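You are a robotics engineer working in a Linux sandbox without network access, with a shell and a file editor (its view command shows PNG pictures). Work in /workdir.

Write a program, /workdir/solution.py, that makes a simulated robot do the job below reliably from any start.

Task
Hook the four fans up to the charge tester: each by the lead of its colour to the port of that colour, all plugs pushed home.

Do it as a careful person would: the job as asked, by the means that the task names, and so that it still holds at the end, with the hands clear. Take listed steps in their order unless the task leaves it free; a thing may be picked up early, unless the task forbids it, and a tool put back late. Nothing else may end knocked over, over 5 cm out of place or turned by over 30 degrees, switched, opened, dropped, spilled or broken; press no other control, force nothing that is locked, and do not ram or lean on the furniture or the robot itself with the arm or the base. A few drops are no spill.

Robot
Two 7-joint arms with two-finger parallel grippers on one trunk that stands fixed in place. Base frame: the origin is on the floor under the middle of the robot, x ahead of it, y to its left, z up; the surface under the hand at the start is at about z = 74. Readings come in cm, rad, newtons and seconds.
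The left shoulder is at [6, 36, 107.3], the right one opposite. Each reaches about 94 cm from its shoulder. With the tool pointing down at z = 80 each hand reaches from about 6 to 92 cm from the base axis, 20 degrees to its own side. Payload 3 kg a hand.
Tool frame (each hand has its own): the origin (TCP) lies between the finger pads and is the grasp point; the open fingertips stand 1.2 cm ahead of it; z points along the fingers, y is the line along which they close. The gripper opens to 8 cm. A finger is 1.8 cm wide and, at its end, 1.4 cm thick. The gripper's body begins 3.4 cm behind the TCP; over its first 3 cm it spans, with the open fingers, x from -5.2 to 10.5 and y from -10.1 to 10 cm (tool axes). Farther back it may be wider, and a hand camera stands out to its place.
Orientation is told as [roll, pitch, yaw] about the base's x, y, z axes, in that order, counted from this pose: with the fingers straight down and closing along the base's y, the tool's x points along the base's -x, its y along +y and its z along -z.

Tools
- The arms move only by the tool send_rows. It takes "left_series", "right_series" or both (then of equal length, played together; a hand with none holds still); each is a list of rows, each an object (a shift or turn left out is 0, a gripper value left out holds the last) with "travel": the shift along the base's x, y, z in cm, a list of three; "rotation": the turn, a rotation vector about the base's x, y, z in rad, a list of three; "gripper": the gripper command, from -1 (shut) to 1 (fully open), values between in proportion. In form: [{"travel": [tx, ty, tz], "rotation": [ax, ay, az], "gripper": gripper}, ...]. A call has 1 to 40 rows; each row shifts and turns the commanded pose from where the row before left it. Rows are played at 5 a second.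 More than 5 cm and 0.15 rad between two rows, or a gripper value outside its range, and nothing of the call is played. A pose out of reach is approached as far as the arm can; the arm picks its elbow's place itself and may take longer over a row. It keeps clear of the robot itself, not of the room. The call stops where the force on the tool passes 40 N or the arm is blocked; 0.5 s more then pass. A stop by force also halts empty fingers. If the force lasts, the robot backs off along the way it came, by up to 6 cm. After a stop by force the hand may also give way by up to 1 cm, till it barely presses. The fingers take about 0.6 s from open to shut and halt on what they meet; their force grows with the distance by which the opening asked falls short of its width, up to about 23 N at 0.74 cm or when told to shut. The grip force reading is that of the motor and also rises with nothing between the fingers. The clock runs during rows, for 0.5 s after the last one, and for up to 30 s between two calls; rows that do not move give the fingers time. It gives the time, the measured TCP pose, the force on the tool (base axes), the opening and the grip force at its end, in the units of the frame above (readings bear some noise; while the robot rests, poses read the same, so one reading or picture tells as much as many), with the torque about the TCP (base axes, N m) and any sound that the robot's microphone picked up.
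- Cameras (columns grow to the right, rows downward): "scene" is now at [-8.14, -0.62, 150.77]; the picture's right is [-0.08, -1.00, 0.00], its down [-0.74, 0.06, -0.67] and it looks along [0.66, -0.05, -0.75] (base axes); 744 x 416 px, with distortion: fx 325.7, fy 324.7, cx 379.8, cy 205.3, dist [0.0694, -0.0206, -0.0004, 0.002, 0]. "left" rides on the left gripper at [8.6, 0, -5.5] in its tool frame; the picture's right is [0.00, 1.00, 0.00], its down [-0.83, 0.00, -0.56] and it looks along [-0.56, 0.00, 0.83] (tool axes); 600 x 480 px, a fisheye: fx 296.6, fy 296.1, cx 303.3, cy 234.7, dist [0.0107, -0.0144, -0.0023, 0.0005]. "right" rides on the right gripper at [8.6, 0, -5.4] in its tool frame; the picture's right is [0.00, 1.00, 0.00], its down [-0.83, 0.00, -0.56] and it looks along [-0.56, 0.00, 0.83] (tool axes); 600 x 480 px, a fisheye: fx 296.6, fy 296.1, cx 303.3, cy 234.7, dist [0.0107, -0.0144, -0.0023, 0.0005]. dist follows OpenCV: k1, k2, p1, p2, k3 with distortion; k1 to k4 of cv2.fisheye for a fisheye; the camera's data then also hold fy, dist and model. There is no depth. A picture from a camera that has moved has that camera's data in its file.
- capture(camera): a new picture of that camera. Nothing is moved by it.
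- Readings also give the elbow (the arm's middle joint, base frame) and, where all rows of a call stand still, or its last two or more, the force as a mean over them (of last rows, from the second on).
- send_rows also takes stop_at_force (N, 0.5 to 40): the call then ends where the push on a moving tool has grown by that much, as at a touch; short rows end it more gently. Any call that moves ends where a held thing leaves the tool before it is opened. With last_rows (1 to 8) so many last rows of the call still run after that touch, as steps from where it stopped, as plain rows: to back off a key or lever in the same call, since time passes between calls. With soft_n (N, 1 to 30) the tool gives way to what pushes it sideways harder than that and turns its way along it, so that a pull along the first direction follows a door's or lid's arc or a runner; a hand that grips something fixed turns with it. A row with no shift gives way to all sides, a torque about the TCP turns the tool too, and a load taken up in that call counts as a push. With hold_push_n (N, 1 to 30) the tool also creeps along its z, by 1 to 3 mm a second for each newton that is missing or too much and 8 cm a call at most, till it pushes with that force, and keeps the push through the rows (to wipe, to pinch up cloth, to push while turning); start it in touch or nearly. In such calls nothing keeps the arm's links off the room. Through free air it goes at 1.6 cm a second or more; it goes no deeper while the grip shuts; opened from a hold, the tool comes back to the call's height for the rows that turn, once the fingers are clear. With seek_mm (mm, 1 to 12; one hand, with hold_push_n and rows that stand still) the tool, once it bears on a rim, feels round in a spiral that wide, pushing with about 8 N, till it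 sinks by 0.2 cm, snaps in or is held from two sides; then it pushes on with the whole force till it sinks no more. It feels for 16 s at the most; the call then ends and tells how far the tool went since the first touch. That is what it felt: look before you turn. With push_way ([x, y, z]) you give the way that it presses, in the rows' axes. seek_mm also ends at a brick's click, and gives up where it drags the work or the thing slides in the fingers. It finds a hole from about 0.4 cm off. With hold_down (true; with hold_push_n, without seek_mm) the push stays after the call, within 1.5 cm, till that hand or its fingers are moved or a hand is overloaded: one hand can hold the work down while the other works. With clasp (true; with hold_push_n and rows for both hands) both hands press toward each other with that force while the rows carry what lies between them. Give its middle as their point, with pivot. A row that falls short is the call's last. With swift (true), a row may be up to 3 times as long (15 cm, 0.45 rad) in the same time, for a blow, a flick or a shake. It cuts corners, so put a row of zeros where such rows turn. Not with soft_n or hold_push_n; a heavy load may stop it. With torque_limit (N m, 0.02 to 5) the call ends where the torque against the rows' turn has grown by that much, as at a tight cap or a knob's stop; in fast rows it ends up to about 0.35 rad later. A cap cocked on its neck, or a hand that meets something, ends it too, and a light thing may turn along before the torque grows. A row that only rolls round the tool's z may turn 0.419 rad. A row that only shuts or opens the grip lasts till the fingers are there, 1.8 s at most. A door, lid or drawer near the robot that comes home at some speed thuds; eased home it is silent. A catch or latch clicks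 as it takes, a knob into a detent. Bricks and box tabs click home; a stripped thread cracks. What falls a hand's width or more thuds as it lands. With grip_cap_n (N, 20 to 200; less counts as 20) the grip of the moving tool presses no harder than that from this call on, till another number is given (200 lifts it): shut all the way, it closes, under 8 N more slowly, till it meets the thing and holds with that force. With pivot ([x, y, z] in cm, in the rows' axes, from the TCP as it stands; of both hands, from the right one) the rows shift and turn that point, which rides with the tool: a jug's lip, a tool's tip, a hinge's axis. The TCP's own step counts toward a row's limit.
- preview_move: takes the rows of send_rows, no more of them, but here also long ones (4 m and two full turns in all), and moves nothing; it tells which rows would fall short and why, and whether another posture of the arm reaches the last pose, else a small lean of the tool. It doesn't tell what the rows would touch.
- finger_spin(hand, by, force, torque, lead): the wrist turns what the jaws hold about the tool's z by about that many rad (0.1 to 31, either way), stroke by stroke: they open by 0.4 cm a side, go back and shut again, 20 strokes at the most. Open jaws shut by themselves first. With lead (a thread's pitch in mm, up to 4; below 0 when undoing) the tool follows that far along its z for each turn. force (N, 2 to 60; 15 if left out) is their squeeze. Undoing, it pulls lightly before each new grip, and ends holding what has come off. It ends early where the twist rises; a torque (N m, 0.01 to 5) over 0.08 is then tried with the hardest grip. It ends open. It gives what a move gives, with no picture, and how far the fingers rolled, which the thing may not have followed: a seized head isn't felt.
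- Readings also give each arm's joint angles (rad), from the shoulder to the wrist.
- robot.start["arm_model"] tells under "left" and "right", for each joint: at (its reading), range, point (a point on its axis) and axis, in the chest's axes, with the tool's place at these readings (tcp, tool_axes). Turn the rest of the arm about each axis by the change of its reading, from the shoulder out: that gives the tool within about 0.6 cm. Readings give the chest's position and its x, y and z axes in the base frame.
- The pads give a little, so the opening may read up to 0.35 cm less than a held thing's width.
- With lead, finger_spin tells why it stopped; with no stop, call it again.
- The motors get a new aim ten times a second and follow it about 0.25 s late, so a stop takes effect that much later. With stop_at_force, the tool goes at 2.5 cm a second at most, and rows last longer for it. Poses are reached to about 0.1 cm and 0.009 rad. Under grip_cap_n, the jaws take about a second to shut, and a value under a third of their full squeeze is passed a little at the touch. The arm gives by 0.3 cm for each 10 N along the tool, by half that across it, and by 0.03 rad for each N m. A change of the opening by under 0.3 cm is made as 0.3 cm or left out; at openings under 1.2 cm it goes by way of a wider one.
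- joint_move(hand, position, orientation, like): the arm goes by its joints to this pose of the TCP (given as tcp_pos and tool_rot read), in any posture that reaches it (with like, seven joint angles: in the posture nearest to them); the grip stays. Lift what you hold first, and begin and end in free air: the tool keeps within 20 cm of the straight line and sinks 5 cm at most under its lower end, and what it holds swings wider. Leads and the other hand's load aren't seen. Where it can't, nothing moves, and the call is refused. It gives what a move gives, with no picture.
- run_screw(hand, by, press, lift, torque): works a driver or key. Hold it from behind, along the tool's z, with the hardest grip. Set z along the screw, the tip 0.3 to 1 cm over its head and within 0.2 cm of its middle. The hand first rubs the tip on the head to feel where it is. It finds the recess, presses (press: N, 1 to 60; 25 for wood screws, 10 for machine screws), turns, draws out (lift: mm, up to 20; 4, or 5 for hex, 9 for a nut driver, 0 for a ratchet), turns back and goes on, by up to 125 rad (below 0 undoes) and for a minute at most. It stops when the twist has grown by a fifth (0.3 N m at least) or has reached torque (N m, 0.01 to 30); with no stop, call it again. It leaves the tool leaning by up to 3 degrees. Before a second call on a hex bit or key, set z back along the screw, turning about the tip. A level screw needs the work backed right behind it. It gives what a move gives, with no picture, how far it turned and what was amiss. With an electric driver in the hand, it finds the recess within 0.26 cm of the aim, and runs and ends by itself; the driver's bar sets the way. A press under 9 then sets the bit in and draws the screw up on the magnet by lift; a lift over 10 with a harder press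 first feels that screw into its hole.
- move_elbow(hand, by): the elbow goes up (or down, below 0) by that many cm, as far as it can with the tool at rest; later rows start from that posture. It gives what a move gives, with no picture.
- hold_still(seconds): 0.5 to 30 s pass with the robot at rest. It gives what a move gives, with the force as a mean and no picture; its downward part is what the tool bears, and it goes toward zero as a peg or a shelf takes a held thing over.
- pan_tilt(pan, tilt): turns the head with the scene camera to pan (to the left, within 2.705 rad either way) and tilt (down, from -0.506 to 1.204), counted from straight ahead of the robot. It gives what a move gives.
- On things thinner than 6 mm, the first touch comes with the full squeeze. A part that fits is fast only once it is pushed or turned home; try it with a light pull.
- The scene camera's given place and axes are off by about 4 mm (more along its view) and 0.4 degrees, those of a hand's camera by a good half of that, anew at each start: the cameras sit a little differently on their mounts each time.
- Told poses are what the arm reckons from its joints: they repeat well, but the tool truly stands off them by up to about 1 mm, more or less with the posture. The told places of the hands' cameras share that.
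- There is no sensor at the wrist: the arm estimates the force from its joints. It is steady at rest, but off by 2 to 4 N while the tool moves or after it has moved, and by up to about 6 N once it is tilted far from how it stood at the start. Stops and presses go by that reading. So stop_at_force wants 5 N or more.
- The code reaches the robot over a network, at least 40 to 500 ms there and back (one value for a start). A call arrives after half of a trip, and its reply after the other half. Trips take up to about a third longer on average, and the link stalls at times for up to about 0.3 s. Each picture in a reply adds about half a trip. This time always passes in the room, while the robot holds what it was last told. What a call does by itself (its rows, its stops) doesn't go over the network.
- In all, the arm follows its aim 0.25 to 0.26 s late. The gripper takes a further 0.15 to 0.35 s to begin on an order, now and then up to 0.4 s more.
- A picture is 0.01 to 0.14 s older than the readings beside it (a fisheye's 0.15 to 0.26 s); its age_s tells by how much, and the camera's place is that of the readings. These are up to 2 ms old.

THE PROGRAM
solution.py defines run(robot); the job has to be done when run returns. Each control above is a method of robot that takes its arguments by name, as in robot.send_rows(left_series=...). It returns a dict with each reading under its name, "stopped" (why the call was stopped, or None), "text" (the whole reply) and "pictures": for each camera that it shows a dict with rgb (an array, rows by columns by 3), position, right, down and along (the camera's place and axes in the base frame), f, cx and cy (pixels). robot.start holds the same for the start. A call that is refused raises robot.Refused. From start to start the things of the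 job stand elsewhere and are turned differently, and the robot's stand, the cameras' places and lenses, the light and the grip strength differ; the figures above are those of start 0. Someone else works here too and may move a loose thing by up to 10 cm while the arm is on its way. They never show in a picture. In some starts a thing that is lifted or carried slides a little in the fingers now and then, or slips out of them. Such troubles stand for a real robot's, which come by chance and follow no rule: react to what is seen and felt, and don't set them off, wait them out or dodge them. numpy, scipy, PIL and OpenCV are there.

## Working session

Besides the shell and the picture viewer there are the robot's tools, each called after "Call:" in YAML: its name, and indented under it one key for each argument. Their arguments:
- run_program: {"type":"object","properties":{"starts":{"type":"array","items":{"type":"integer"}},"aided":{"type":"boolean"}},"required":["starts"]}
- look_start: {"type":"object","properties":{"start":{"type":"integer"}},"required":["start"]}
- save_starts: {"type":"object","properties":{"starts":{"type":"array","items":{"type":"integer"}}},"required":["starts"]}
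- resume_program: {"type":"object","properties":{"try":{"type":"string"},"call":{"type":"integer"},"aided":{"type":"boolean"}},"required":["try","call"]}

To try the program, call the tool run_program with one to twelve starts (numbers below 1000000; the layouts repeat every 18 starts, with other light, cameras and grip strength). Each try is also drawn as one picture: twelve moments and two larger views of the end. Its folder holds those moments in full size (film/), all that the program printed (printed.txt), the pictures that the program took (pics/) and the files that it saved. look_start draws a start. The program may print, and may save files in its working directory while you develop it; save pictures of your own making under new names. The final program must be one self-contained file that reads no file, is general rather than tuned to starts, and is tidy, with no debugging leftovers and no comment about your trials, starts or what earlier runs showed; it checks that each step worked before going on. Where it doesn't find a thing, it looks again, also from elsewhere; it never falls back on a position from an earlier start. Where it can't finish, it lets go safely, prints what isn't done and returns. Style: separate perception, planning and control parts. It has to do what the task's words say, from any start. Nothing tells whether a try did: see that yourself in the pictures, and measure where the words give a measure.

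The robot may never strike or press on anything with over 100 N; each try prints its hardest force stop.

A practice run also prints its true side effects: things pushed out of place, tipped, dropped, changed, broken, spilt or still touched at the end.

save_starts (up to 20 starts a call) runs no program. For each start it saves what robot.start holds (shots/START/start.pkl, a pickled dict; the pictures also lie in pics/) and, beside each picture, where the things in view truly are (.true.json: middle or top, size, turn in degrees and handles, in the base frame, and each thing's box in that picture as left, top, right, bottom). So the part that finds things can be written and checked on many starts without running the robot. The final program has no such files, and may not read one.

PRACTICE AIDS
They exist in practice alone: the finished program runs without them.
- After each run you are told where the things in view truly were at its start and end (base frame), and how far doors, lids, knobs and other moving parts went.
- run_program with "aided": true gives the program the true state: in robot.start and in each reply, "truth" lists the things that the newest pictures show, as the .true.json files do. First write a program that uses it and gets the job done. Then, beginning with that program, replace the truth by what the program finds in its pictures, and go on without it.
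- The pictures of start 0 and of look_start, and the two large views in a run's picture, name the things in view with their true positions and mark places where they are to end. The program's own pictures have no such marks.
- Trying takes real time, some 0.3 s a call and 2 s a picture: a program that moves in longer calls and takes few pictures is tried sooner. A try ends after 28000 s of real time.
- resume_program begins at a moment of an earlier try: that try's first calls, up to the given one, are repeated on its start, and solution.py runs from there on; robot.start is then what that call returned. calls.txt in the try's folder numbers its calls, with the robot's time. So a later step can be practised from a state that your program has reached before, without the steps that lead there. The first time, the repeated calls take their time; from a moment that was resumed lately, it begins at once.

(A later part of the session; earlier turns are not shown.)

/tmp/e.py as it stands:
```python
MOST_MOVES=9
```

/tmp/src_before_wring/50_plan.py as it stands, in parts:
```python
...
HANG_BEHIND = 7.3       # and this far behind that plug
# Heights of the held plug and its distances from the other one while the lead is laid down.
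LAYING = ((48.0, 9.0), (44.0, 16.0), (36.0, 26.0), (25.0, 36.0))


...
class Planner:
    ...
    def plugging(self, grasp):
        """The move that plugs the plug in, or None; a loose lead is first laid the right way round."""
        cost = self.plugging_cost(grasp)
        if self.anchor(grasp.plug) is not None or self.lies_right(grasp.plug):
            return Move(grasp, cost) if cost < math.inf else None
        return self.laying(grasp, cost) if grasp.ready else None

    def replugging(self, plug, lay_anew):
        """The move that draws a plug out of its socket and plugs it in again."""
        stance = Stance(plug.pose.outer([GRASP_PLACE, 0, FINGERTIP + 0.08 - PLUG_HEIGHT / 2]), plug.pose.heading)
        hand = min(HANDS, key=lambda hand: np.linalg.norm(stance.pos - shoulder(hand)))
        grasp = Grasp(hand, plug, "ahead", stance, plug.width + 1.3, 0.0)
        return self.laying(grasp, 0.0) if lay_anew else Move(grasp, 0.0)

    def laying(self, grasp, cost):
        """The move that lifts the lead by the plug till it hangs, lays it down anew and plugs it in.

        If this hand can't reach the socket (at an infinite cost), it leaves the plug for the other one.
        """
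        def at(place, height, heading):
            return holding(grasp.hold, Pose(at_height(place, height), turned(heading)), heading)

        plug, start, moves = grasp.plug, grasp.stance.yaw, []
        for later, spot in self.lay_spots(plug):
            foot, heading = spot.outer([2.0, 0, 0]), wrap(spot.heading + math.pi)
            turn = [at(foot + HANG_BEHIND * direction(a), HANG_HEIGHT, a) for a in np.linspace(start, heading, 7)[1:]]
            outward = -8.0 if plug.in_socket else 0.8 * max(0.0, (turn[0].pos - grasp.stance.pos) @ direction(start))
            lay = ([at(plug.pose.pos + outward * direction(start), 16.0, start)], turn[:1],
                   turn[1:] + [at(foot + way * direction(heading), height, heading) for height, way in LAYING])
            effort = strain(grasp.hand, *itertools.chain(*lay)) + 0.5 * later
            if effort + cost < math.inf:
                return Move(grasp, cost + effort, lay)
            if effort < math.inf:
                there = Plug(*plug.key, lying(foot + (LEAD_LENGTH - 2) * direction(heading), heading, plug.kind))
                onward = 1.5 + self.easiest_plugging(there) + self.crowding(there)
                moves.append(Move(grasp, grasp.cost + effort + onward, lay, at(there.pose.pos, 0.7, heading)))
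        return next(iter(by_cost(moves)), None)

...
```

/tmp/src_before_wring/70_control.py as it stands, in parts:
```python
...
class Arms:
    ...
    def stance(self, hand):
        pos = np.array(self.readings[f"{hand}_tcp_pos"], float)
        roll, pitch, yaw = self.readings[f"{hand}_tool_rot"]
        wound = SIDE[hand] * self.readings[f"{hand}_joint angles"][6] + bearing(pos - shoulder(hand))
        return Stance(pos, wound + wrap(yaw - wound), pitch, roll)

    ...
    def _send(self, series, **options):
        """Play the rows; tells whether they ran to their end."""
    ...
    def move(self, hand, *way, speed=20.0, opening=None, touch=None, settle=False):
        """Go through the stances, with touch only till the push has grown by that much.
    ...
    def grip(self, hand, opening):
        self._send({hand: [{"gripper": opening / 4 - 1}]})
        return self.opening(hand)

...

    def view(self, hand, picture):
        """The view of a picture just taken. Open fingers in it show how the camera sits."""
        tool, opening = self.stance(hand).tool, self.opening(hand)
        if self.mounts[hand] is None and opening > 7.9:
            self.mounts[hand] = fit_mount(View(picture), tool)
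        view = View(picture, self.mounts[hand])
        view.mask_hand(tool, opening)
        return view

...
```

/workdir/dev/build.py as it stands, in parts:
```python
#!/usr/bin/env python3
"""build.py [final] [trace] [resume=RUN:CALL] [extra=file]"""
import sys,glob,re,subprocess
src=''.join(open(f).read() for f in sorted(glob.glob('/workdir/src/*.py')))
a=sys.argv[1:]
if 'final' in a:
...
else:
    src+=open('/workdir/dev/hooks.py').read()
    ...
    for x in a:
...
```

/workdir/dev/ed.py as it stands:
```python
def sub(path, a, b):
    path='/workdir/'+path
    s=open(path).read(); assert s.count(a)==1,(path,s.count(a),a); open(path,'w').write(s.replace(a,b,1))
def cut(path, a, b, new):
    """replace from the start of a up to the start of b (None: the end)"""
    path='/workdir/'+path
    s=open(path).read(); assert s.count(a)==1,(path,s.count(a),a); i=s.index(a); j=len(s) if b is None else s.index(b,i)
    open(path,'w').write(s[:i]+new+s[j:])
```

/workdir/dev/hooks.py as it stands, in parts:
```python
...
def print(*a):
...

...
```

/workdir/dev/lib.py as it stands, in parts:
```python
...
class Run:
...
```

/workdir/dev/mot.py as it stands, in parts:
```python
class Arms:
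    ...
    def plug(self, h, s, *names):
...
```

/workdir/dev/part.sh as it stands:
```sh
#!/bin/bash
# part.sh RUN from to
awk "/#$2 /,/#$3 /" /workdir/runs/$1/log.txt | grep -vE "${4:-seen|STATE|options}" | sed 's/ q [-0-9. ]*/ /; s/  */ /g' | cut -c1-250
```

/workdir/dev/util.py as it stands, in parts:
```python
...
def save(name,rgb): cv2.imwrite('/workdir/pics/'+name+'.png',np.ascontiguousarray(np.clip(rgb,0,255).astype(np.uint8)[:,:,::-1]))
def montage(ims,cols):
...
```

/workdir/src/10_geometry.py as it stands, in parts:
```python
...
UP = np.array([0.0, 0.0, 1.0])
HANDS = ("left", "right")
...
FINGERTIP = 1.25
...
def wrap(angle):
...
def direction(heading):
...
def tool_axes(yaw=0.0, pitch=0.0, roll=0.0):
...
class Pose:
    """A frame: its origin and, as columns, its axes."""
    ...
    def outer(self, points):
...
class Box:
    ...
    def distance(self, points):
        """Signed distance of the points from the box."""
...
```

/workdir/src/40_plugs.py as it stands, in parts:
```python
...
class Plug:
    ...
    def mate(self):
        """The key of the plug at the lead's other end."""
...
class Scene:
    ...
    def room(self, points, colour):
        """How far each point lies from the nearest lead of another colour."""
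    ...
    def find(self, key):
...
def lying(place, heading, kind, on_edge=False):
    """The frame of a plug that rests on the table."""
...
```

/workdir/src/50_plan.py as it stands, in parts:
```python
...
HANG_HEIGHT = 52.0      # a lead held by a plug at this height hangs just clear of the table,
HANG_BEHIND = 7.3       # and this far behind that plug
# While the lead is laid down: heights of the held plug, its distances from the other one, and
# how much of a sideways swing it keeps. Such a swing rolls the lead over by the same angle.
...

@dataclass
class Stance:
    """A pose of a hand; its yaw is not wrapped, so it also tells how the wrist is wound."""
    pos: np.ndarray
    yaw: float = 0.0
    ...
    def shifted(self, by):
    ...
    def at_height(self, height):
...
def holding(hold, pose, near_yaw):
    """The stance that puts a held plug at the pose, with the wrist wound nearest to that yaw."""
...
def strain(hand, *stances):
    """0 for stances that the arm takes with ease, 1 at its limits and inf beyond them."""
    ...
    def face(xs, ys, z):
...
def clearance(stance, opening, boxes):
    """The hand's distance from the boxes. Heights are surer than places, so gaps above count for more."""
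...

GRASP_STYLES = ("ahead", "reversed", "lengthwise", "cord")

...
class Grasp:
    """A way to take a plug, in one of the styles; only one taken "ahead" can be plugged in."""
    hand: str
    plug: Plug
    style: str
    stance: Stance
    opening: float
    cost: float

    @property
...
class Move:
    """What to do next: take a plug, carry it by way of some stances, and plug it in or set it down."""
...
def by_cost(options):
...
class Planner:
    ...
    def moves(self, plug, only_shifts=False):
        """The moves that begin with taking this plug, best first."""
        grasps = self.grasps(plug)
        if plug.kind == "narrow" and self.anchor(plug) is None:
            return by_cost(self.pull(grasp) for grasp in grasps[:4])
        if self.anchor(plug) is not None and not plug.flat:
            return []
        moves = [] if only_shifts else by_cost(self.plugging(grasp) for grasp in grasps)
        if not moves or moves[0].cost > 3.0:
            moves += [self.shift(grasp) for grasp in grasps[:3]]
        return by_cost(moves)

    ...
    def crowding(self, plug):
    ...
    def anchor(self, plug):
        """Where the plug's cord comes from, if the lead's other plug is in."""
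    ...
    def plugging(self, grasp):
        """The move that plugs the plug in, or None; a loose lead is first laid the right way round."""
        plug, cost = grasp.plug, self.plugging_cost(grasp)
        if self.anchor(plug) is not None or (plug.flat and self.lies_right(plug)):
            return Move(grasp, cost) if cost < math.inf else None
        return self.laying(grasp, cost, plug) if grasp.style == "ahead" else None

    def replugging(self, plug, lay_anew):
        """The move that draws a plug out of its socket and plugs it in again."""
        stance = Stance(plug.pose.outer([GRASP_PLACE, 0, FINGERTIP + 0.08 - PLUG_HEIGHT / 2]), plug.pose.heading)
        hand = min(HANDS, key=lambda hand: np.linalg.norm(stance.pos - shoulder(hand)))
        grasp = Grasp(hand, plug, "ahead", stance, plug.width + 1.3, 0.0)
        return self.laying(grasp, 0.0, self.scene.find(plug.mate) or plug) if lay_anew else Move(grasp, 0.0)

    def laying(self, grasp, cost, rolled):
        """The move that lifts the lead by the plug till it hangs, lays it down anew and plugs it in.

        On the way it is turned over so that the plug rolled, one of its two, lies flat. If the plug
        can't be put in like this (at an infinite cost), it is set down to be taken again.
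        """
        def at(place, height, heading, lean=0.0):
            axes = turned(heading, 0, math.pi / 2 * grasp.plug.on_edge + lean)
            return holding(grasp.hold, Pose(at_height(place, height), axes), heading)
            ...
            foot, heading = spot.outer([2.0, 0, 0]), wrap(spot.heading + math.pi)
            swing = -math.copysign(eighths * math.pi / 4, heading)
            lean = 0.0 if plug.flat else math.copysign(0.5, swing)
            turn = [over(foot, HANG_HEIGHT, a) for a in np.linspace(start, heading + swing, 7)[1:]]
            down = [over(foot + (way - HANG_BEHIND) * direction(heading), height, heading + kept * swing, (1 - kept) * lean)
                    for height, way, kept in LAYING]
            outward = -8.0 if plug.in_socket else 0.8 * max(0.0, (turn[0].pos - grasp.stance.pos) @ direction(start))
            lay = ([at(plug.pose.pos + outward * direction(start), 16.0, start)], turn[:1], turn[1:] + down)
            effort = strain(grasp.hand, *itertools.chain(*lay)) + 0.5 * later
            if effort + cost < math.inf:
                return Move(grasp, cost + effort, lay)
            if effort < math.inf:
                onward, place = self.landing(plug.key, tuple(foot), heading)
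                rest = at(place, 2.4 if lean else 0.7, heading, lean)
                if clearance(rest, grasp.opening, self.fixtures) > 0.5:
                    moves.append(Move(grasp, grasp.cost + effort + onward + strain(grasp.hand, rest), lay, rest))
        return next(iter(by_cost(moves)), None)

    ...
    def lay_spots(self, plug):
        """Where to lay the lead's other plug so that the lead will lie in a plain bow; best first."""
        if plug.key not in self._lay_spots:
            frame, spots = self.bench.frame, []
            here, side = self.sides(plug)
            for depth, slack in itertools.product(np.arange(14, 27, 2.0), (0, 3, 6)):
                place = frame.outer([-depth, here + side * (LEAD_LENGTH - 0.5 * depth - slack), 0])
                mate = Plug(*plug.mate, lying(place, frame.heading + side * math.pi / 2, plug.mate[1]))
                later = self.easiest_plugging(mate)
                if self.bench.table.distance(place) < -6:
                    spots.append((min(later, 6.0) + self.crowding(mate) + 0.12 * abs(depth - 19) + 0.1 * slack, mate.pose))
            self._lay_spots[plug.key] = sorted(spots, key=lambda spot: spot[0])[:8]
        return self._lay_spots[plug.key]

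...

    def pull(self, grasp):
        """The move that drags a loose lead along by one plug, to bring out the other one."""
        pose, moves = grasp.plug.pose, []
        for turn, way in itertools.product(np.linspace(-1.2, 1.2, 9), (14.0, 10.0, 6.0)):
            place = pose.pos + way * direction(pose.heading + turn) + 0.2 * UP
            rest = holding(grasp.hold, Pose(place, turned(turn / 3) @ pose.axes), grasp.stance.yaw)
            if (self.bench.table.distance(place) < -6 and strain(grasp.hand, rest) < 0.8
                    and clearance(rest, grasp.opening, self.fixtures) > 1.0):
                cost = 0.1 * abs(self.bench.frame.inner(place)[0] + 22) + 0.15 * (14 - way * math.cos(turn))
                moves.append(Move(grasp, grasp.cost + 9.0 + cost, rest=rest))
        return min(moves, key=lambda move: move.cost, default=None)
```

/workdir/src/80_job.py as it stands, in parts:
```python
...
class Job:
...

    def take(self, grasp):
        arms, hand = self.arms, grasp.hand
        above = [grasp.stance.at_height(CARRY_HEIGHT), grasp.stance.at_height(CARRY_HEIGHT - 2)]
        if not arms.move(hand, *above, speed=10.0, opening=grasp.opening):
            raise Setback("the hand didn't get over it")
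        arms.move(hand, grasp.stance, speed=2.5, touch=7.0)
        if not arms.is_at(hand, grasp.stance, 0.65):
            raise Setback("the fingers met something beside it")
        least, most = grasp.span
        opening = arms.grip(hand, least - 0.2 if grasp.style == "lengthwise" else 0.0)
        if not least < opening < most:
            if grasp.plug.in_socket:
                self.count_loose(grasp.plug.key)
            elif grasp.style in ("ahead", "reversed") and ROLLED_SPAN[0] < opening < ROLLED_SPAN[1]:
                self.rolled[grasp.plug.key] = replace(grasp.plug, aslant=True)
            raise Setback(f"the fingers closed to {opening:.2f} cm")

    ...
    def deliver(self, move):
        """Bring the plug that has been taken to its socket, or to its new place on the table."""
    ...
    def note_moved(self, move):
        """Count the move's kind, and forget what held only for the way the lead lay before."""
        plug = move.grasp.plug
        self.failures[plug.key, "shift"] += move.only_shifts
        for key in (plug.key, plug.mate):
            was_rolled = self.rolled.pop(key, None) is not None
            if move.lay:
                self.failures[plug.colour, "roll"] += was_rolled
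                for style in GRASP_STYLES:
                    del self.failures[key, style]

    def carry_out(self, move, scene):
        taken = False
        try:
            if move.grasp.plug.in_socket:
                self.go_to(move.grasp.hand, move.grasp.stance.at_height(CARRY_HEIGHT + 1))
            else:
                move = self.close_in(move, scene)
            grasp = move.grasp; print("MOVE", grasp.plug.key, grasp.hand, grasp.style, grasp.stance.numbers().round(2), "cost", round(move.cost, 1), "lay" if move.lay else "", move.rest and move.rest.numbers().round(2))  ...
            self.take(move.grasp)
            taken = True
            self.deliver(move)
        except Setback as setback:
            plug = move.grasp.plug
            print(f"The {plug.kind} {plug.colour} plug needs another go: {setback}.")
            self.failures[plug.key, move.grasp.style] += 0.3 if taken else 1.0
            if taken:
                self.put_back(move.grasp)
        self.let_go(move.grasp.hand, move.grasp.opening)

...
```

View /workdir/runs/030_start54/film.png

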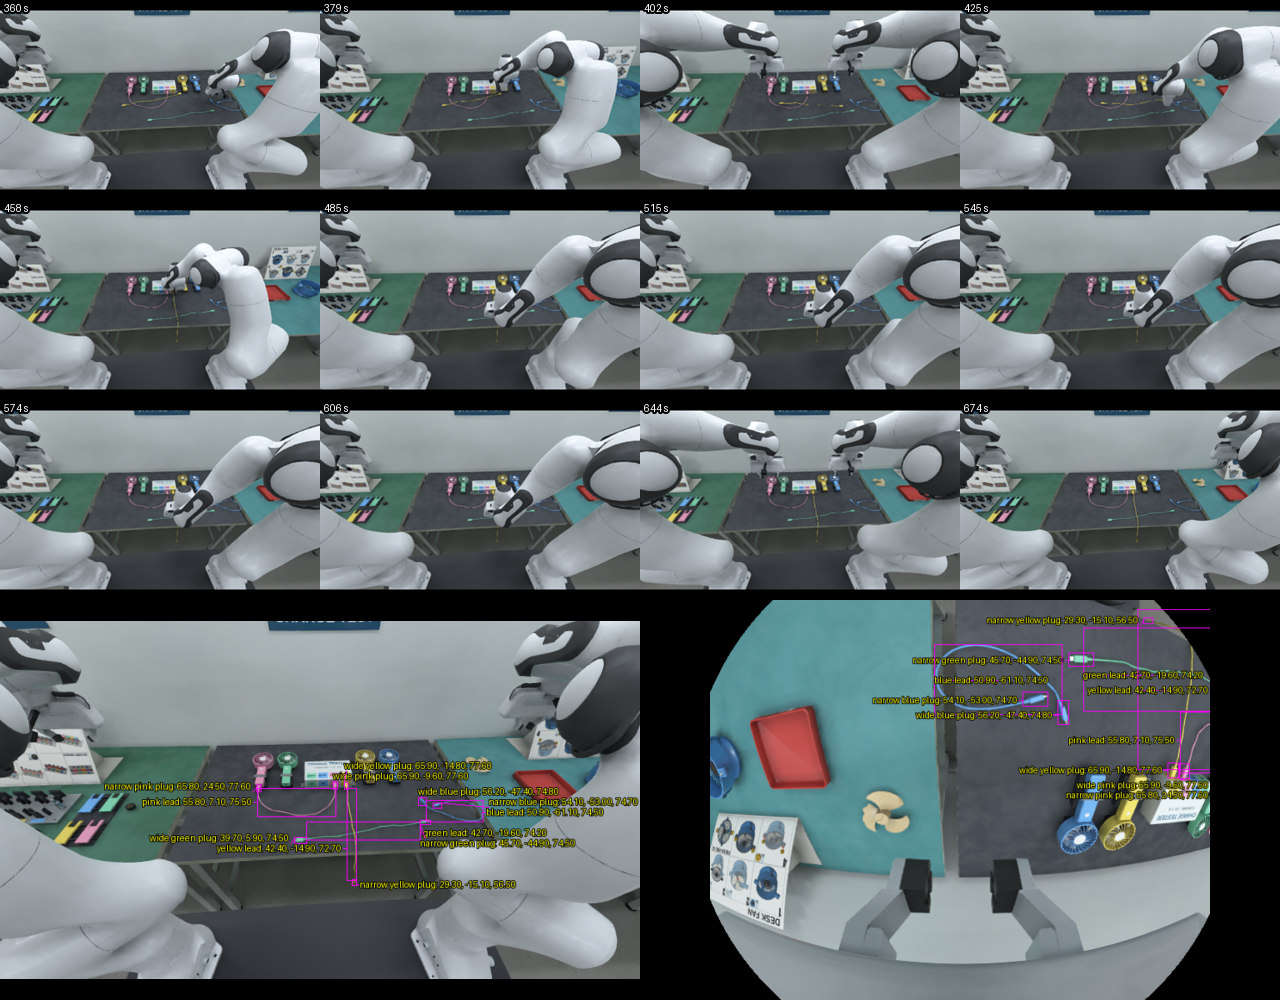

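```bash
cd /workdir/dev; cat > /tmp/s.py <<'E'
import glob,re,numpy as np,math,collections
rows=[]
for f in sorted(glob.glob('/workdir/runs/0[123]*/log.txt')):
    if f.split('/')[3]<'015': continue
    col=None
    for l in open(f):
        if l.startswith('STATE'): fx=eval(l.split(' ',2)[2])['frame'][0]
        m=re.match(r"MOVE \('(\w+)', 'wide'\).* lay None",l)
        if m: col=m[1];last=None
        elif l.startswith(('MOVE','The')): col=None
        m=re.match(r"\s+#\d+ [\d.]+ [lr] \[(.*?)\]",l)
        if m and col and last is None:
            p=eval(m[1])
            if 99<p[2]<101: last=p
        m=re.match(r"\s+seen \('(\w+)', 'narrow'\) \[(.*?)\]",l)
        if m and m[1]==col and last:
            p=[float(x) for x in m[2].split()];rows.append((round(fx[0]-last[0]),p[0]-last[0],abs(p[1]-last[1])-38,f.split('/')[3],col));col=None
a=np.array([r[:3] for r in rows]);print(len(a),collections.Counter(a[:,0]),a.mean(0),a.std(0));print(np.sort(a[:,1]).round(1));print(np.sort(a[:,2]).round(0))
E
python3 /tmp/s.py
```

```text
108 Counter({np.float64(18.0): 88, np.float64(16.0): 9, np.float64(22.0): 3, np.float64(14.0): 3, np.float64(24.0): 2, np.float64(26.0): 2, np.float64(20.0): 1}) [18.11111111 -2.45555556 -6.10722222] [1.76033106 2.92520633 2.95617584]
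[-7.6 -7.6 -7.2 -6.6 -6.5 -6.4 -6.3 -6.1 -5.9 -5.9 -5.9 -5.8 -5.8 -5.8
 -5.8 -5.8 -5.8 -5.7 -5.7 -5.6 -5.5 -5.5 -5.5 -5.5 -5.5 -5.4 -5.3 -5.3
 -5.2 -5.1 -5.1 -4.6 -4.4 -4.3 -4.2 -4.1 -4.1 -4.  -3.9 -3.9 -3.7 -3.6
 -3.6 -3.5 -3.3 -3.3 -3.3 -3.3 -3.1 -3.1 -3.1 -3.1 -3.  -3.  -2.9 -2.9
 -2.9 -2.8 -2.8 -2.8 -2.7 -2.5 -2.3 -2.1 -2.  -1.9 -1.8 -1.8 -1.7 -1.5
 -1.4 -1.4 -1.  -0.7 -0.7 -0.6 -0.5 -0.4 -0.2 -0.1  1.   1.1  1.1  1.1
  1.2  1.2  1.2  1.2  1.2  1.3  1.3  1.3  1.3  1.3  1.3  1.4  1.4  1.4
  1.5  1.5  1.5  1.6  1.8  1.9  2.4  2.9  3.5  3.8]
[-33. -11.  -9.  -8.  -8.  -8.  -8.  -8.  -8.  -8.  -8.  -8.  -8.  -8.
  -8.  -8.  -8.  -8.  -8.  -8.  -8.  -8.  -8.  -7.  -7.  -7.  -7.  -6.
  -6.  -6.  -6.  -6.  -6.  -6.  -6.  -6.  -6.  -6.  -6.  -6.  -6.  -6.
  -6.  -6.  -6.  -6.  -6.  -6.  -6.  -6.  -6.  -6.  -6.  -6.  -6.  -6.
  -6.  -6.  -6.  -5.  -5.  -5.  -5.  -5.  -5.  -5.  -5.  -5.  -5.  -5.
  -5.  -5.  -5.  -5.  -5.  -5.  -5.  -5.  -5.  -5.  -5.  -5.  -5.  -5.
  -5.  -5.  -5.  -5.  -5.  -5.  -5.  -5.  -5.  -5.  -4.  -4.  -4.  -4.
  -4.  -4.  -4.  -4.  -4.  -4.  -4.  -4.  -4.  -4.]
```

```bash
cd /workdir/dev; python3 - <<'E'
from ed import sub, cut
P='src/50_plan.py'
sub(P,'np.arange(14, 27, 2.0), (0, 3, 6)','np.arange(14, 23, 2.0), (0, 3, 6, 9)')
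sub(P,'''                if self.bench.table.distance(place) < -6:
                    spots.append((min(later, 6.0) + self.crowding(mate) + 0.12 * abs(depth - 19) + 0.1 * slack, mate.pose))
''','''                awkward = 0.12 * abs(depth - 19) + 0.1 * slack + max(0.0, LAY_MARGIN + depth + self.bench.table.low[0])
                if self.bench.table.distance(place) < -6:
                    spots.append((min(later, 6.0) + self.crowding(mate) + awkward, mate.pose))
''')
sub(P,'''# While the lead is laid down''','''LAY_MARGIN = 13.5       # from the table's front edge, for the hanging plug may come down well off its spot
# While the lead is laid down''')
sub(P,'''        if self.anchor(plug) is not None and not plug.flat:
            return []
''','''        if self.anchor(plug) is not None and (not plug.flat or sum(self.failures[plug.key, s] for s in GRASP_STYLES) >= 3):
            return []   # its lead has to be laid anew
''')
E
grep -o "^STATE [0-9]*" ../runs/030_start54/log.txt | tr '\n' ' '; echo 'MOST_MOVES=11' > /tmp/e.py; python3 build.py resume=030_start54:205 extra=/tmp/e.py
```

```text
STATE 149 STATE 164 STATE 183 STATE 194 STATE 205 STATE 216 STATE 227 STATE 238 STATE 249 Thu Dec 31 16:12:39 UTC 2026
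1703 lines
```

Call:
resume_program:
  try: "030_start54"
  call: 205
  aided: true

```text
start 54: the program ran to its end; ended at 1054 s after 193 calls; force stops 0; side effects: none; picture: runs/031_start54/film.png
truly, at the start (base frame, cm): pink lead middle [57.3, -20.5, 74.3]; wide pink plug middle [63.2, 4.4, 74.6], turned -14.0 degrees; narrow pink plug middle [51.5, -45.3, 74.5], turned 164.0 degrees; green lead middle [42.8, -19.5, 74.2]; wide green plug middle [39.7, 5.9, 74.5], turned 7.0 degrees; narrow green plug middle [45.8, -44.8, 74.5], turned -173.0 degrees; yellow lead middle [61.2, 3.4, 74.2]; wide yellow plug middle [66.9, -21.5, 74.5], turned -167.0 degrees; narrow yellow plug middle [55.5, 28.2, 74.5], turned 13.0 degrees; blue lead middle [47.8, -13.0, 74.2]; wide blue plug middle [51.1, -38.4, 74.5], turned -175.0 degrees; narrow blue plug middle [44.1, 12.2, 74.5], turned 8.0 degrees
truly, at the end (base frame, cm): pink lead middle [55.9, 7.1, 75.5]; wide pink plug middle [65.9, -9.6, 77.6], turned -90.0 degrees; narrow pink plug middle [65.8, 24.5, 77.6], turned -90.0 degrees; green lead middle [52.9, 6.5, 75.5]; wide green plug middle [65.9, 0.8, 77.6], turned -90.0 degrees; narrow green plug middle [65.8, 12.5, 77.6], turned -90.0 degrees; yellow lead middle [53.1, -20.1, 75.2]; wide yellow plug middle [65.9, -14.8, 77.6], turned -90.0 degrees; narrow yellow plug middle [65.8, -26.5, 77.5], turned -90.0 degrees; blue lead middle [55.7, -18.1, 75.6]; wide blue plug middle [57.6, 6.9, 75.4], turned 100.0 degrees; narrow blue plug middle [54.5, -43.2, 74.6], turned -35.0 degrees
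[214] The narrow yellow plug needs another go: it no longer lies where it was seen.
[341] The wide blue plug needs another go: the fingers closed to 0.94 cm.
[397] Stopping: too many tries.
[398] Not done; plugs not home: wide blue, narrow blue.
```

```bash
cd /workdir/dev; bash short.sh 031_start54; grep -E "close..'blue" ../runs/031_start54/log.txt | cut -c1-150|head -8
```

```text
031_start54: <#208 unseen {('yellow', 'narrow')}>, <#214 The narrow yellow plug : it no longer lies where it was seen.>, <#219 unseen {('yellow', 'narrow')}>, <#225 unseen {('yellow', 'narrow')}>, 227:yw L c4.3, <#231 : pop>, 247:yn S c4.9, 262:yn, 278:bw L S c5.1, 299:bw L S, 320:bw L S, 338:bw, <#341 The wide blue plug : the fingers closed to 0.94 cm.>, 349:gw L, 369:gn, 385:bw L S c8.1, <#397 Stopping: too many tries.>
   close ('blue', 'wide') [ 55.  -47.5  74.9] 28 rise 0 EDGE 0.012 true-est [ 0.12 -0.06 -0.03] dyaw -26 tilt 90 z [74.0, 75.7]
   close ('blue', 'wide') [49.6 17.6 74.9] 82 rise 0 EDGE 0.010 true-est [-0.08 -0.05 -0.05] dyaw 156 tilt 90 z [74.0, 75.7]
   close ('blue', 'wide') [49.4 17.4 74.9] 82 rise 0 EDGE 0.010 true-est [ 0.16 -0.05  0.08] dyaw 156 tilt 90 z [74.0, 75.7]
   close ('blue', 'wide') [48.2 17.3 74.9] 87 rise 0 EDGE 0.011 true-est [-0.05  0.04 -0.11] dyaw 90 tilt 86 z [73.9, 75.9]
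   close ('blue', 'wide') [48.1 17.2 74.9] 87 rise 0 EDGE 0.011 true-est [0.12 0.05 0.03] dyaw 90 tilt 86 z [73.9, 75.9]
   close ('blue', 'wide') [48.9 17.7 74.5] 78 rise 2  0.074 true-est [-0.43  0.08  0.54] dyaw 179 tilt 90 z [74.0, 76.0]
   close ('blue', 'wide') [50.4 17.4 74.8] 81 rise 0 EDGE 0.010 true-est [0.15 0.15 0.05] dyaw 90 tilt 86 z [73.9, 76.0]
```

```bash
cd /workdir/dev; python3 - <<'E'
from ed import sub, cut
P='src/50_plan.py'
cut(P,'''# While the lead is laid down''','''

@dataclass
class Stance''','''# Heights of the held plug and its distances from the other one while the lead is laid down.
LAYING = ((48.0, 9.0), (44.0, 16.0), (36.0, 26.0), (25.0, 36.0))
''')
sub(P,'self.laying(grasp, cost, plug) if','self.laying(grasp, cost) if')
sub(P,'self.laying(grasp, 0.0, self.scene.find(plug.mate) or plug)','self.laying(grasp, 0.0)')
cut(P,'''    def laying(self''','''            effort = strain(grasp.hand, *itertools''','''    def laying(self, grasp, cost):
        """The move that lifts the lead by the plug till it hangs, lays it down anew and plugs it in.

        If the plug can't be put in like this (at an infinite cost), it is set down to be taken again.
        """
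        def at(place, height, heading):
            return holding(grasp.hold, Pose(at_height(place, height), lying(place, heading, plug.kind, plug.on_edge).axes), heading)

        plug, start, moves = grasp.plug, grasp.stance.yaw, []
        for later, spot in self.lay_spots(plug):
            foot, heading = spot.outer([2.0, 0, 0]), wrap(spot.heading + math.pi)
            turn = [at(foot + HANG_BEHIND * direction(a), HANG_HEIGHT, a) for a in np.linspace(start, heading, 7)[1:]]
            outward = -8.0 if plug.in_socket else 0.8 * max(0.0, (turn[0].pos - grasp.stance.pos) @ direction(start))
            lay = ([at(plug.pose.pos + outward * direction(start), 16.0, start)], turn[:1],
                   turn[1:] + [at(foot + way * direction(heading), height, heading) for height, way in LAYING])
''')
cut(P,'''                rest = at(place, 2.4 if lean''','''        return next(iter(by_cost(moves)), None)''','''                rest = at(place, 0.7 + 0.35 * plug.on_edge, heading)
                if clearance(rest, grasp.opening, self.fixtures) > 0.5:
                    onward += strain(grasp.hand, rest) + 3.0 * plug.on_edge
                    moves.append(Move(grasp, grasp.cost + effort + onward, lay, rest))
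''')
sub(P,'''GRASP_STYLES = ("ahead", "reversed", "lengthwise", "cord")''','''GRASP_STYLES = ("ahead", "reversed", "lengthwise", "cord", "toppling")''')
sub(P,'''A way to take a plug, in one of the styles; only''','''A way to take or touch a plug, in one of the styles; only''')
sub(P,'''        moves = [] if only_shifts else by_cost(self.plugging(grasp) for grasp in grasps)
''','''        moves = by_cost([*self.topplings(plug), *(self.plugging(grasp) for grasp in grasps if not only_shifts)])
''')
sub(P,'''    def pull(self''','''    def topplings(self, plug):
        """The moves in which shut, leaning fingers roll a plug that stands on edge over onto its face."""
        for hand, half_turns, side in itertools.product(HANDS, (-1, 0, 1), (-1, 1)) if plug.on_edge else ():
            yaw, roll = plug.pose.heading + math.pi * half_turns, -0.4 * side
            across = side * direction(yaw + math.pi / 2)
            start = Stance(at_height(plug.pose.pos, 2.3) - FINGERTIP * tool_axes(yaw, 0, roll)[:, 2], yaw, 0, roll)
            end = start.shifted(2.1 * across - 1.8 * UP)
            if min(clearance(stance, 0.0, self.fixtures) for stance in (start, end)) > 0.5:
                crowded = self.scene.room(plug.pose.pos + 1.3 * across, plug.colour) < 1.5
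                cost = 0.5 + 2.0 * strain(hand, start, end) + 2.0 * crowded + 4.0 * self.failures[plug.key, "toppling"]
                yield Move(Grasp(hand, plug, "toppling", start, 0.0, cost), cost, rest=end)

    def pull(self''')
sub('src/70_control.py','''    def view(self''','''    def wipe(self, hand, by):
        """Bear down lightly and move that far along the table."""
        rows = [{}] * 8 + [{"travel": [by[0] / 32, by[1] / 32, 0.0]}] * 32
        self._send({hand: rows}, hold_push_n=6.0, push_way=[0.0, 0.0, -1.0])

    def view(self''')
P='src/80_job.py'
cut(P,'''            was_rolled = self''','''                for style in GRASP_STYLES''','''            self.rolled.pop(key, None)
            if move.lay:
''')
sub(P,'''    def take(self, grasp):
        arms, hand = self.arms, grasp.hand
''','''    def reach(self, grasp):
        arms, hand = self.arms, grasp.hand
''')
sub(P,'''        least, most = grasp.span
        opening = arms.grip(hand, least''','''
    def topple(self, move):
        self.reach(move.grasp)
        self.arms.wipe(move.grasp.hand, (move.rest.pos - move.grasp.stance.pos).tolist())
        self.failures[move.grasp.plug.key, "toppling"] += 1
        self.note_moved(move)

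    def take(self, grasp):
        self.reach(grasp)
        least, most = grasp.span
        opening = self.arms.grip(grasp.hand, least''')
sub(P,'''            self.take(move.grasp)
            taken = True
            self.deliver(move)
''','''            if move.grasp.style == "toppling":
                self.topple(move)
            else:
                self.take(move.grasp)
                taken = True
                self.deliver(move)
''')
E
echo 'MOST_MOVES=8' > /tmp/e.py; python3 build.py resume=021_start58:111 extra=/tmp/e.py
```

```text
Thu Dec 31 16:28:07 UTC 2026
1722 lines
```

Call:
resume_program:
  try: "021_start58"
  call: 111
  aided: true

```text
start 58: the program ran to its end; ended at 585 s after 120 calls; force stops 0; side effects: none; picture: runs/032_start58/film.png
truly, at the start (base frame, cm): pink lead middle [57.8, -14.4, 74.3]; wide pink plug middle [60.9, 11.0, 74.5], turned -7.0 degrees; narrow pink plug middle [54.7, -39.7, 74.5], turned 174.0 degrees; green lead middle [42.8, 7.4, 74.2]; wide green plug middle [40.1, 32.8, 74.5], turned 6.0 degrees; narrow green plug middle [45.6, -18.0, 74.5], turned -174.0 degrees; yellow lead middle [60.4, -0.5, 74.2]; wide yellow plug middle [62.6, -25.9, 74.5], turned -176.0 degrees; narrow yellow plug middle [59.1, 24.9, 74.5], turned 0.0 degrees; blue lead middle [52.6, -7.8, 74.3]; wide blue plug middle [58.4, -32.5, 74.6], turned -162.0 degrees; narrow blue plug middle [49.6, 17.5, 74.5], turned 13.0 degrees
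truly, at the end (base frame, cm): pink lead middle [50.9, 12.1, 75.7]; wide pink plug middle [60.9, -4.6, 77.6], turned -90.0 degrees; narrow pink plug middle [60.8, 29.5, 77.7], turned -90.0 degrees; green lead middle [48.0, 12.9, 75.3]; wide green plug middle [60.9, 5.8, 77.6], turned -90.0 degrees; narrow green plug middle [60.8, 17.5, 77.6], turned -90.0 degrees; yellow lead middle [53.9, -15.5, 74.3]; wide yellow plug middle [50.5, -40.8, 74.7], turned 169.0 degrees; narrow yellow plug middle [57.8, 9.7, 74.5], turned -11.0 degrees; blue lead middle [40.1, -1.8, 74.5]; wide blue plug middle [41.8, -27.2, 74.8], turned 135.0 degrees; narrow blue plug middle [38.1, 23.6, 74.7], turned -83.0 degrees
[189] The wide yellow plug needs another go: it slipped out of the fingers.
[230] Stopping: too many tries.
[231] Not done; plugs not home: wide yellow, narrow yellow, wide blue, narrow blue.
```

```bash
cd /workdir/dev; bash short.sh 032_start58; grep -E "close..'blue" ../runs/032_start58/log.txt | cut -c1-150|head -8; time python3 t_plan.py | cut -c1-200 | paste - - | sed 's/  */ /g'
```

```text
032_start58: 117:pw S c7.0, 132:yw S c9.1, 148:pw L, 168:pn, 184:yw L, <#189 The wide yellow plug : it slipped out of the fingers.>, 196:bw-top r S, 207:bw-top r S c4.5, 218:bw L S c7.3, <#230 Stopping: too many tries.>
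   close ('blue', 'wide') [ 45.3 -46.7  74.8] 68 rise 0 EDGE 0.017 true-est [17.28 -0.25 -8.8 ] dyaw -127 tilt 91 z [74.0, 75.8]
   close ('blue', 'wide') [ 45.1 -46.4  74.9] 66 rise 0 EDGE 0.017 true-est [16.62 -0.25 -9.14] dyaw -126 tilt 91 z [74.0, 75.7]
   close ('blue', 'wide') [ 45.3 -46.4  74.8] 65 rise 0 EDGE 0.013 true-est [16.41 -0.17 -9.63] dyaw -111 tilt 90 z [74.0, 75.7]
0 3.6 LAY pw[-4 11] l ahe 1.6 0.45 c9.1 ->[-14 -8]|yw[ -1 -14] r ahe -1.6 0.0 c5.9 ->[-12 -46]|LAY bw[-16 -31] r ahe -1.5 0.25 c6.3 ->[-16 7]	 first yellow wide shift
1 3.6 gn[-27 -17] l ahe -1.5 0.0 c9.6 ->[-22 -30]	 first green narrow shift
2 2.8 LAY pw[-14 30] l ahe 1.6 0.0 c2.0 ->[-22 -10]	 first yellow wide 
3 10.6 gw[-29 27] r ahe 1.8 0.0 c4.5 ->[-22 28]	 first green wide shift
4 3.0 pw[-1 12] r ahe 1.7 0.15 c8.1 ->[-14 28]|bw[ -4 -31] r ahe -1.3 -0.25 c5.4 ->[-14 -31]	 first blue wide shift
5 2.5 	 first yellow wide 
6 5.5 LAY pw[-14 32] l ahe 1.6 0.0 c2.0 ->[-24 -11]|yw[-14 -24] r ahe -1.6 0.0 c5.4 ->[-24 -30]|LAY gw[-18 14] l ahe 1.6 0.15 c6.6 ->[-24 2]	 first yellow wide shift
7 6.1 LAY pw[-13 29] l ahe 1.5 0.0 c1.6 ->[-24 -8]	 first yellow wide 
8 10.9 gw[-22 16] r ahe 2.1 0.0 c4.0 ->[-20 30]	 first green wide shift
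9 3.3 pw[-6 22] r ahe 1.7 0.0 c4.4 ->[-12 36]|yw[ -7 -26] r cor -1.4 0.0 c6.0 ->[-12 -33]|bn[-18 24] r ahe 1.7 0.0 c9.4 ->[-20 37]	 first pink wide shift
10 2.6 pw[-16 31] l cor 1.6 0.0 c9.3 ->[-20 31]|yw[-13 -21] r cor -1.6 0.0 c8.4 ->[-14 -24]	 first yellow wide shift
11 3.5 pw[-17 24] l rev -1.3 0.0 c7.4 ->[-24 42]|yw[ -5 -13] r ahe -1.7 0.0 c7.7 ->[-18 -26]	 first pink wide shift
12 2.4 yw[ -7 -26] r ahe -1.7 0.0 c4.6 ->[-14 -32]	 first yellow wide shift
13 2.6 	 first pink wide 
14 2.5 LAY pw[-12 33] l ahe 1.3 0.0 c2.1 ->[-14 -7]	 first yellow wide 
15 5.5 yw[ -7 -19] l ahe -1.7 0.0 c6.3 ->[-16 -34]	 first yellow wide shift
16 8.6 pw[-2 33] l cor 1.5 0.0 c7.3 ->[-10 36]|gw[-26 13] r ahe 1.7 0.0 c2.9 ->[-18 26]	 first green wide shift
17 3.1 yw[ -4 -33] r ahe -1.5 0.0 c3.1 ->[-16 -38]	 first yellow wide shift
real	2m31.769s
user	2m31.016s
sys	0m0.077s
```

```bash
cd /workdir/dev; bash part.sh 032_start58 184 212 "STATE|seat|seen|options|look" | cut -c1-260 | head -40
cat > /tmp/a.py <<'E'
import sys; sys.path.insert(0,'/workdir/dev')
from lib import *
r=Run('032_start58');ns=[n for n in r.looks if 178<n<197];print(ns)
save('a',montage([cv2.resize(r.view(n).rgb[:420],None,fx=0.8,fy=0.8) for n in [ns[1],ns[0],ns[2],ns[4],ns[3],ns[5]]],3))
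E
python3 /tmp/a.py
```

```text
 close ('yellow', 'wide') [ 51. -35. 74.5] -95 rise 2 0.012 true-est [-0.33 0.02 0.18] dyaw 0 tilt 99 z [73.8, 75.6]
MOVE ('yellow', 'wide') right ahead [ 50.99 -34.69 75.33 -1.66 0. 0. ] cost 2.7 lay None
 #185 456.9 r [50.99, -34.64, 81.03] [0.005, -0.003, -1.663] F [-3.7, 0.1, 0.1] 2.98 0.1 
 #186 460.3 r [51.01, -34.64, 75.3] [-0.004, -0.005, -1.663] F [-0.9, -0.1, -1.3] 2.98 0.1 
 #187 461.6 r [51.01, -34.65, 75.31] [-0.003, 0.0, -1.663] F [-0.7, 0.6, -2.2] 1.64 23.7 
 #188 463.4 r [50.97, -34.66, 82.95] [-0.003, 0.0, -1.663] F [0.0, -0.9, -0.1] 1.64 24.6 
 #189 464.9 r [50.12, -43.8, 86.31] [-0.002, 0.004, -1.661] F [0.2, 1.9, -0.5] 0.0 18.6 stopped in row 5 (right hand): the held thing left the tool
The wide yellow plug needs another go: it slipped out of the fingers.
 #190 466.2 r [50.11, -43.79, 86.29] [-0.004, 0.004, -1.661] F [-1.0, 1.0, -0.3] 3.0 0.1 
 #191 470.6 l [48.14, 21.83, 105.78] [0.0, 0.225, -0.002] F [0.1, 1.5, -0.2] 7.96 0.1 
 #191 470.6 r [48.33, -26.15, 105.89] [-0.002, 0.225, -0.003] F [-0.4, -1.9, -0.8] 8.0 0.0 
 #194 477.0 l [53.97, 65.98, 111.98] [0.0, 0.004, 0.0] F [-0.3, 0.2, -0.4] 7.96 0.2 
 #195 480.8 r [45.42, -47.2, 83.99] [0.0, 0.0, 1.196] F [0.7, 1.2, -1.0] 3.02 0.0 
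 close ('blue', 'wide') [ 45.3 -46.7 74.8] 68 rise 0 EDGE 0.017 true-est [17.28 -0.25 -8.8 ] dyaw -127 tilt 91 z [74.0, 75.8]
MOVE ('blue', 'wide') right toppling [ 45.71 -46.9 77.45 1.19 0. 0.4 ] cost 0.5 [ 47.66 -47.69 75.65 1.19 0. 0.4 ]
 #197 485.1 r [45.7, -46.84, 80.97] [0.401, -0.002, 1.19] F [-1.6, 0.8, -0.6] 0.0 17.8 
 #198 487.8 r [45.64, -46.93, 77.45] [0.402, 0.004, 1.183] F [-0.2, -0.2, -0.3] 0.0 18.0 
 #199 496.4 r [47.44, -47.51, 75.69] [0.403, 0.002, 1.185] F [-5.8, 2.3, 8.7] 0.0 17.9 
 #200 497.3 r [47.44, -47.51, 75.69] [0.403, 0.002, 1.185] F [-5.9, 2.3, 8.9] 0.0 17.7 
 #201 499.4 r [47.57, -47.58, 85.86] [0.403, 0.002, 1.185] F [-0.3, 0.3, -0.1] 0.0 17.5 
 #202 503.6 l [48.09, 21.88, 105.91] [-0.002, 0.224, 0.007] F [0.7, 1.4, -1.6] 7.96 0.0 
 #202 503.6 r [48.21, -26.07, 105.78] [0.0, 0.227, 0.003] F [0.0, -1.4, -2.8] 7.96 0.0 
 #205 510.0 l [53.96, 66.06, 111.96] [-0.002, 0.004, 0.003] F [-1.6, 0.3, 0.6] 7.96 0.0 
 #206 513.9 r [45.24, -46.83, 83.97] [-0.005, 0.0, 1.154] F [-2.2, -0.3, -1.3] 3.04 0.1 
 close ('blue', 'wide') [ 45.1 -46.4 74.9] 66 rise 0 EDGE 0.017 true-est [16.62 -0.25 -9.14] dyaw -126 tilt 91 z [74.0, 75.7]
MOVE ('blue', 'wide') right toppling [ 45.56 -46.61 77.45 1.15 0. 0.4 ] cost 4.5 [ 47.47 -47.47 75.65 1.15 0. 0.4 ]
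 #208 518.2 r [45.54, -46.65, 80.99] [0.405, 0.002, 1.154] F [-1.3, 0.5, 1.8] 0.0 16.9 
 #209 520.8 r [45.51, -46.65, 77.44] [0.398, -0.002, 1.145] F [-0.3, 0.9, -0.1] 0.0 17.2 
 #210 529.5 r [47.43, -47.54, 75.84] [0.398, -0.002, 1.145] F [-1.3, 0.0, 0.1] 0.0 17.1 
 #211 530.3 r [47.43, -47.54, 75.86] [0.398, -0.002, 1.145] F [-1.2, -0.2, -0.2] 0.0 17.6 
 #212 532.4 r [47.43, -47.58, 85.94] [0.396, -0.002, 1.147] F [0.5, -0.1, -1.7] 0.0 17.8 
[180, 181, 184, 192, 193, 196]
```

View /workdir/pics/a.png

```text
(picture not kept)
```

```bash
cd /workdir/dev; python3 - <<'E'
from ed import sub, cut
P='src/50_plan.py'
sub(P,'''        for hand, half_turns, side in itertools''','''        tries = self.failures[plug.key, "toppling"]
        in_turn = direction(plug.pose.heading + math.pi * (0.5 + tries))
        for hand, half_turns, side in itertools''')
sub(P,'''2.0 * crowded + 4.0 * self.failures[plug.key, "toppling"]''','''1.5 * crowded + 2.0 * (across @ in_turn < 0) + 2.5 * tries''')
E
grep -o "^STATE [0-9]*" ../runs/032_start58/log.txt | tr '\n' ' '; echo 'MOST_MOVES=9' > /tmp/e.py; python3 build.py resume=032_start58:212 extra=/tmp/e.py
```

```text
STATE 111 STATE 126 STATE 141 STATE 161 STATE 178 STATE 190 STATE 201 STATE 212 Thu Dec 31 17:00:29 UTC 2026
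1724 lines
```

Call:
resume_program:
  try: "032_start58"
  call: 212
  aided: true

```text
start 58: the program ran to its end; ended at 911 s after 143 calls; force stops 0; side effects: none; picture: runs/033_start58/film.png
truly, at the start (base frame, cm): pink lead middle [57.8, -14.4, 74.3]; wide pink plug middle [60.9, 11.0, 74.5], turned -7.0 degrees; narrow pink plug middle [54.7, -39.7, 74.5], turned 174.0 degrees; green lead middle [42.8, 7.4, 74.2]; wide green plug middle [40.1, 32.8, 74.5], turned 6.0 degrees; narrow green plug middle [45.6, -18.0, 74.5], turned -174.0 degrees; yellow lead middle [60.4, -0.5, 74.2]; wide yellow plug middle [62.6, -25.9, 74.5], turned -176.0 degrees; narrow yellow plug middle [59.1, 24.9, 74.5], turned 0.0 degrees; blue lead middle [52.6, -7.8, 74.3]; wide blue plug middle [58.4, -32.5, 74.6], turned -162.0 degrees; narrow blue plug middle [49.6, 17.5, 74.5], turned 13.0 degrees
truly, at the end (base frame, cm): pink lead middle [50.6, 12.0, 75.3]; wide pink plug middle [60.9, -4.6, 77.6], turned -91.0 degrees; narrow pink plug middle [60.4, 29.4, 77.1], turned -86.0 degrees; green lead middle [48.1, 12.9, 75.2]; wide green plug middle [60.9, 5.8, 77.6], turned -90.0 degrees; narrow green plug middle [60.8, 17.5, 77.6], turned -90.0 degrees; yellow lead middle [47.9, -15.4, 75.7]; wide yellow plug middle [60.9, -9.8, 77.6], turned -90.0 degrees; narrow yellow plug middle [60.7, -21.5, 77.7], turned -89.0 degrees; blue lead middle [50.8, -16.3, 75.4]; wide blue plug middle [60.9, 0.6, 77.5], turned 91.0 degrees; narrow blue plug middle [60.7, -33.5, 77.5], turned 89.0 degrees
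[304] The wide yellow plug needs another go: it has shifted in the fingers.
[354] Stopping: too many tries.
[355] All four fans are hooked up.
```

```bash
cd /workdir/dev; bash short.sh 033_start58; grep -E "close..'(blue|yell)" ../runs/033_start58/log.txt | cut -c1-150|head -12
```

```text
033_start58: 218:bw-top r S c5.5, 230:bw L S c7.3, 248:bw-top r S, 259:bw L, 278:bn, 294:yw L, <#304 The wide yellow plug : it has shifted in the fingers.>, 313:yw S c7.3, 328:yw, 344:yn, <#354 Stopping: too many tries.>
   close ('blue', 'wide') [ 45.3 -46.7  74.8] 68 rise 0 EDGE 0.017 true-est [17.27 -0.22 -8.87] dyaw -127 tilt 91 z [74.0, 75.8]
   close ('blue', 'wide') [ 45.7 -47.   74.8] 65 rise 0 EDGE 0.012 true-est [ 16.81   0.23 -10.27] dyaw -124 tilt 91 z [74.0, 75.8]
   close ('blue', 'wide') [ 41.7 -27.5  74.9] -101 rise 0 EDGE 0.013 true-est [-0.15 -0.06  0.03] dyaw -28 tilt 90 z [74.0, 75.7]
   close ('blue', 'wide') [ 42.6 -27.6  74.5] -92 rise 2  0.012 true-est [-0.3   0.03  0.18] dyaw 180 tilt 97 z [73.9, 75.4]
   close ('blue', 'narrow') [ 41.3 -40.6  74.5] -75 rise -0  0.008 true-est [-0.3   0.04 -0.01] dyaw -180 tilt 90 z [74.0, 75.0]
   close ('yellow', 'wide') [ 48.3 -61.6  74.5] -98 rise 2  0.014 true-est [-0.36  0.04  0.18] dyaw -1 tilt 98 z [73.9, 75.5]
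   close ('yellow', 'wide') [49.1 -9.1 74.5] 20 rise 1  0.017 true-est [-0.35  0.03  0.38] dyaw 0 tilt 88 z [74.3, 75.5]
   close ('yellow', 'wide') [39.7 -1.6 74.5] 49 rise 1  0.008 true-est [-0.08 -0.02 -0.02] dyaw 0 tilt 90 z [74.0, 75.0]
   close ('yellow', 'narrow') [ 45.5 -49.2  74.5] -68 rise 0  0.009 true-est [-0.38  0.01 -0.01] dyaw -0 tilt 90 z [74.0, 75.0]
```

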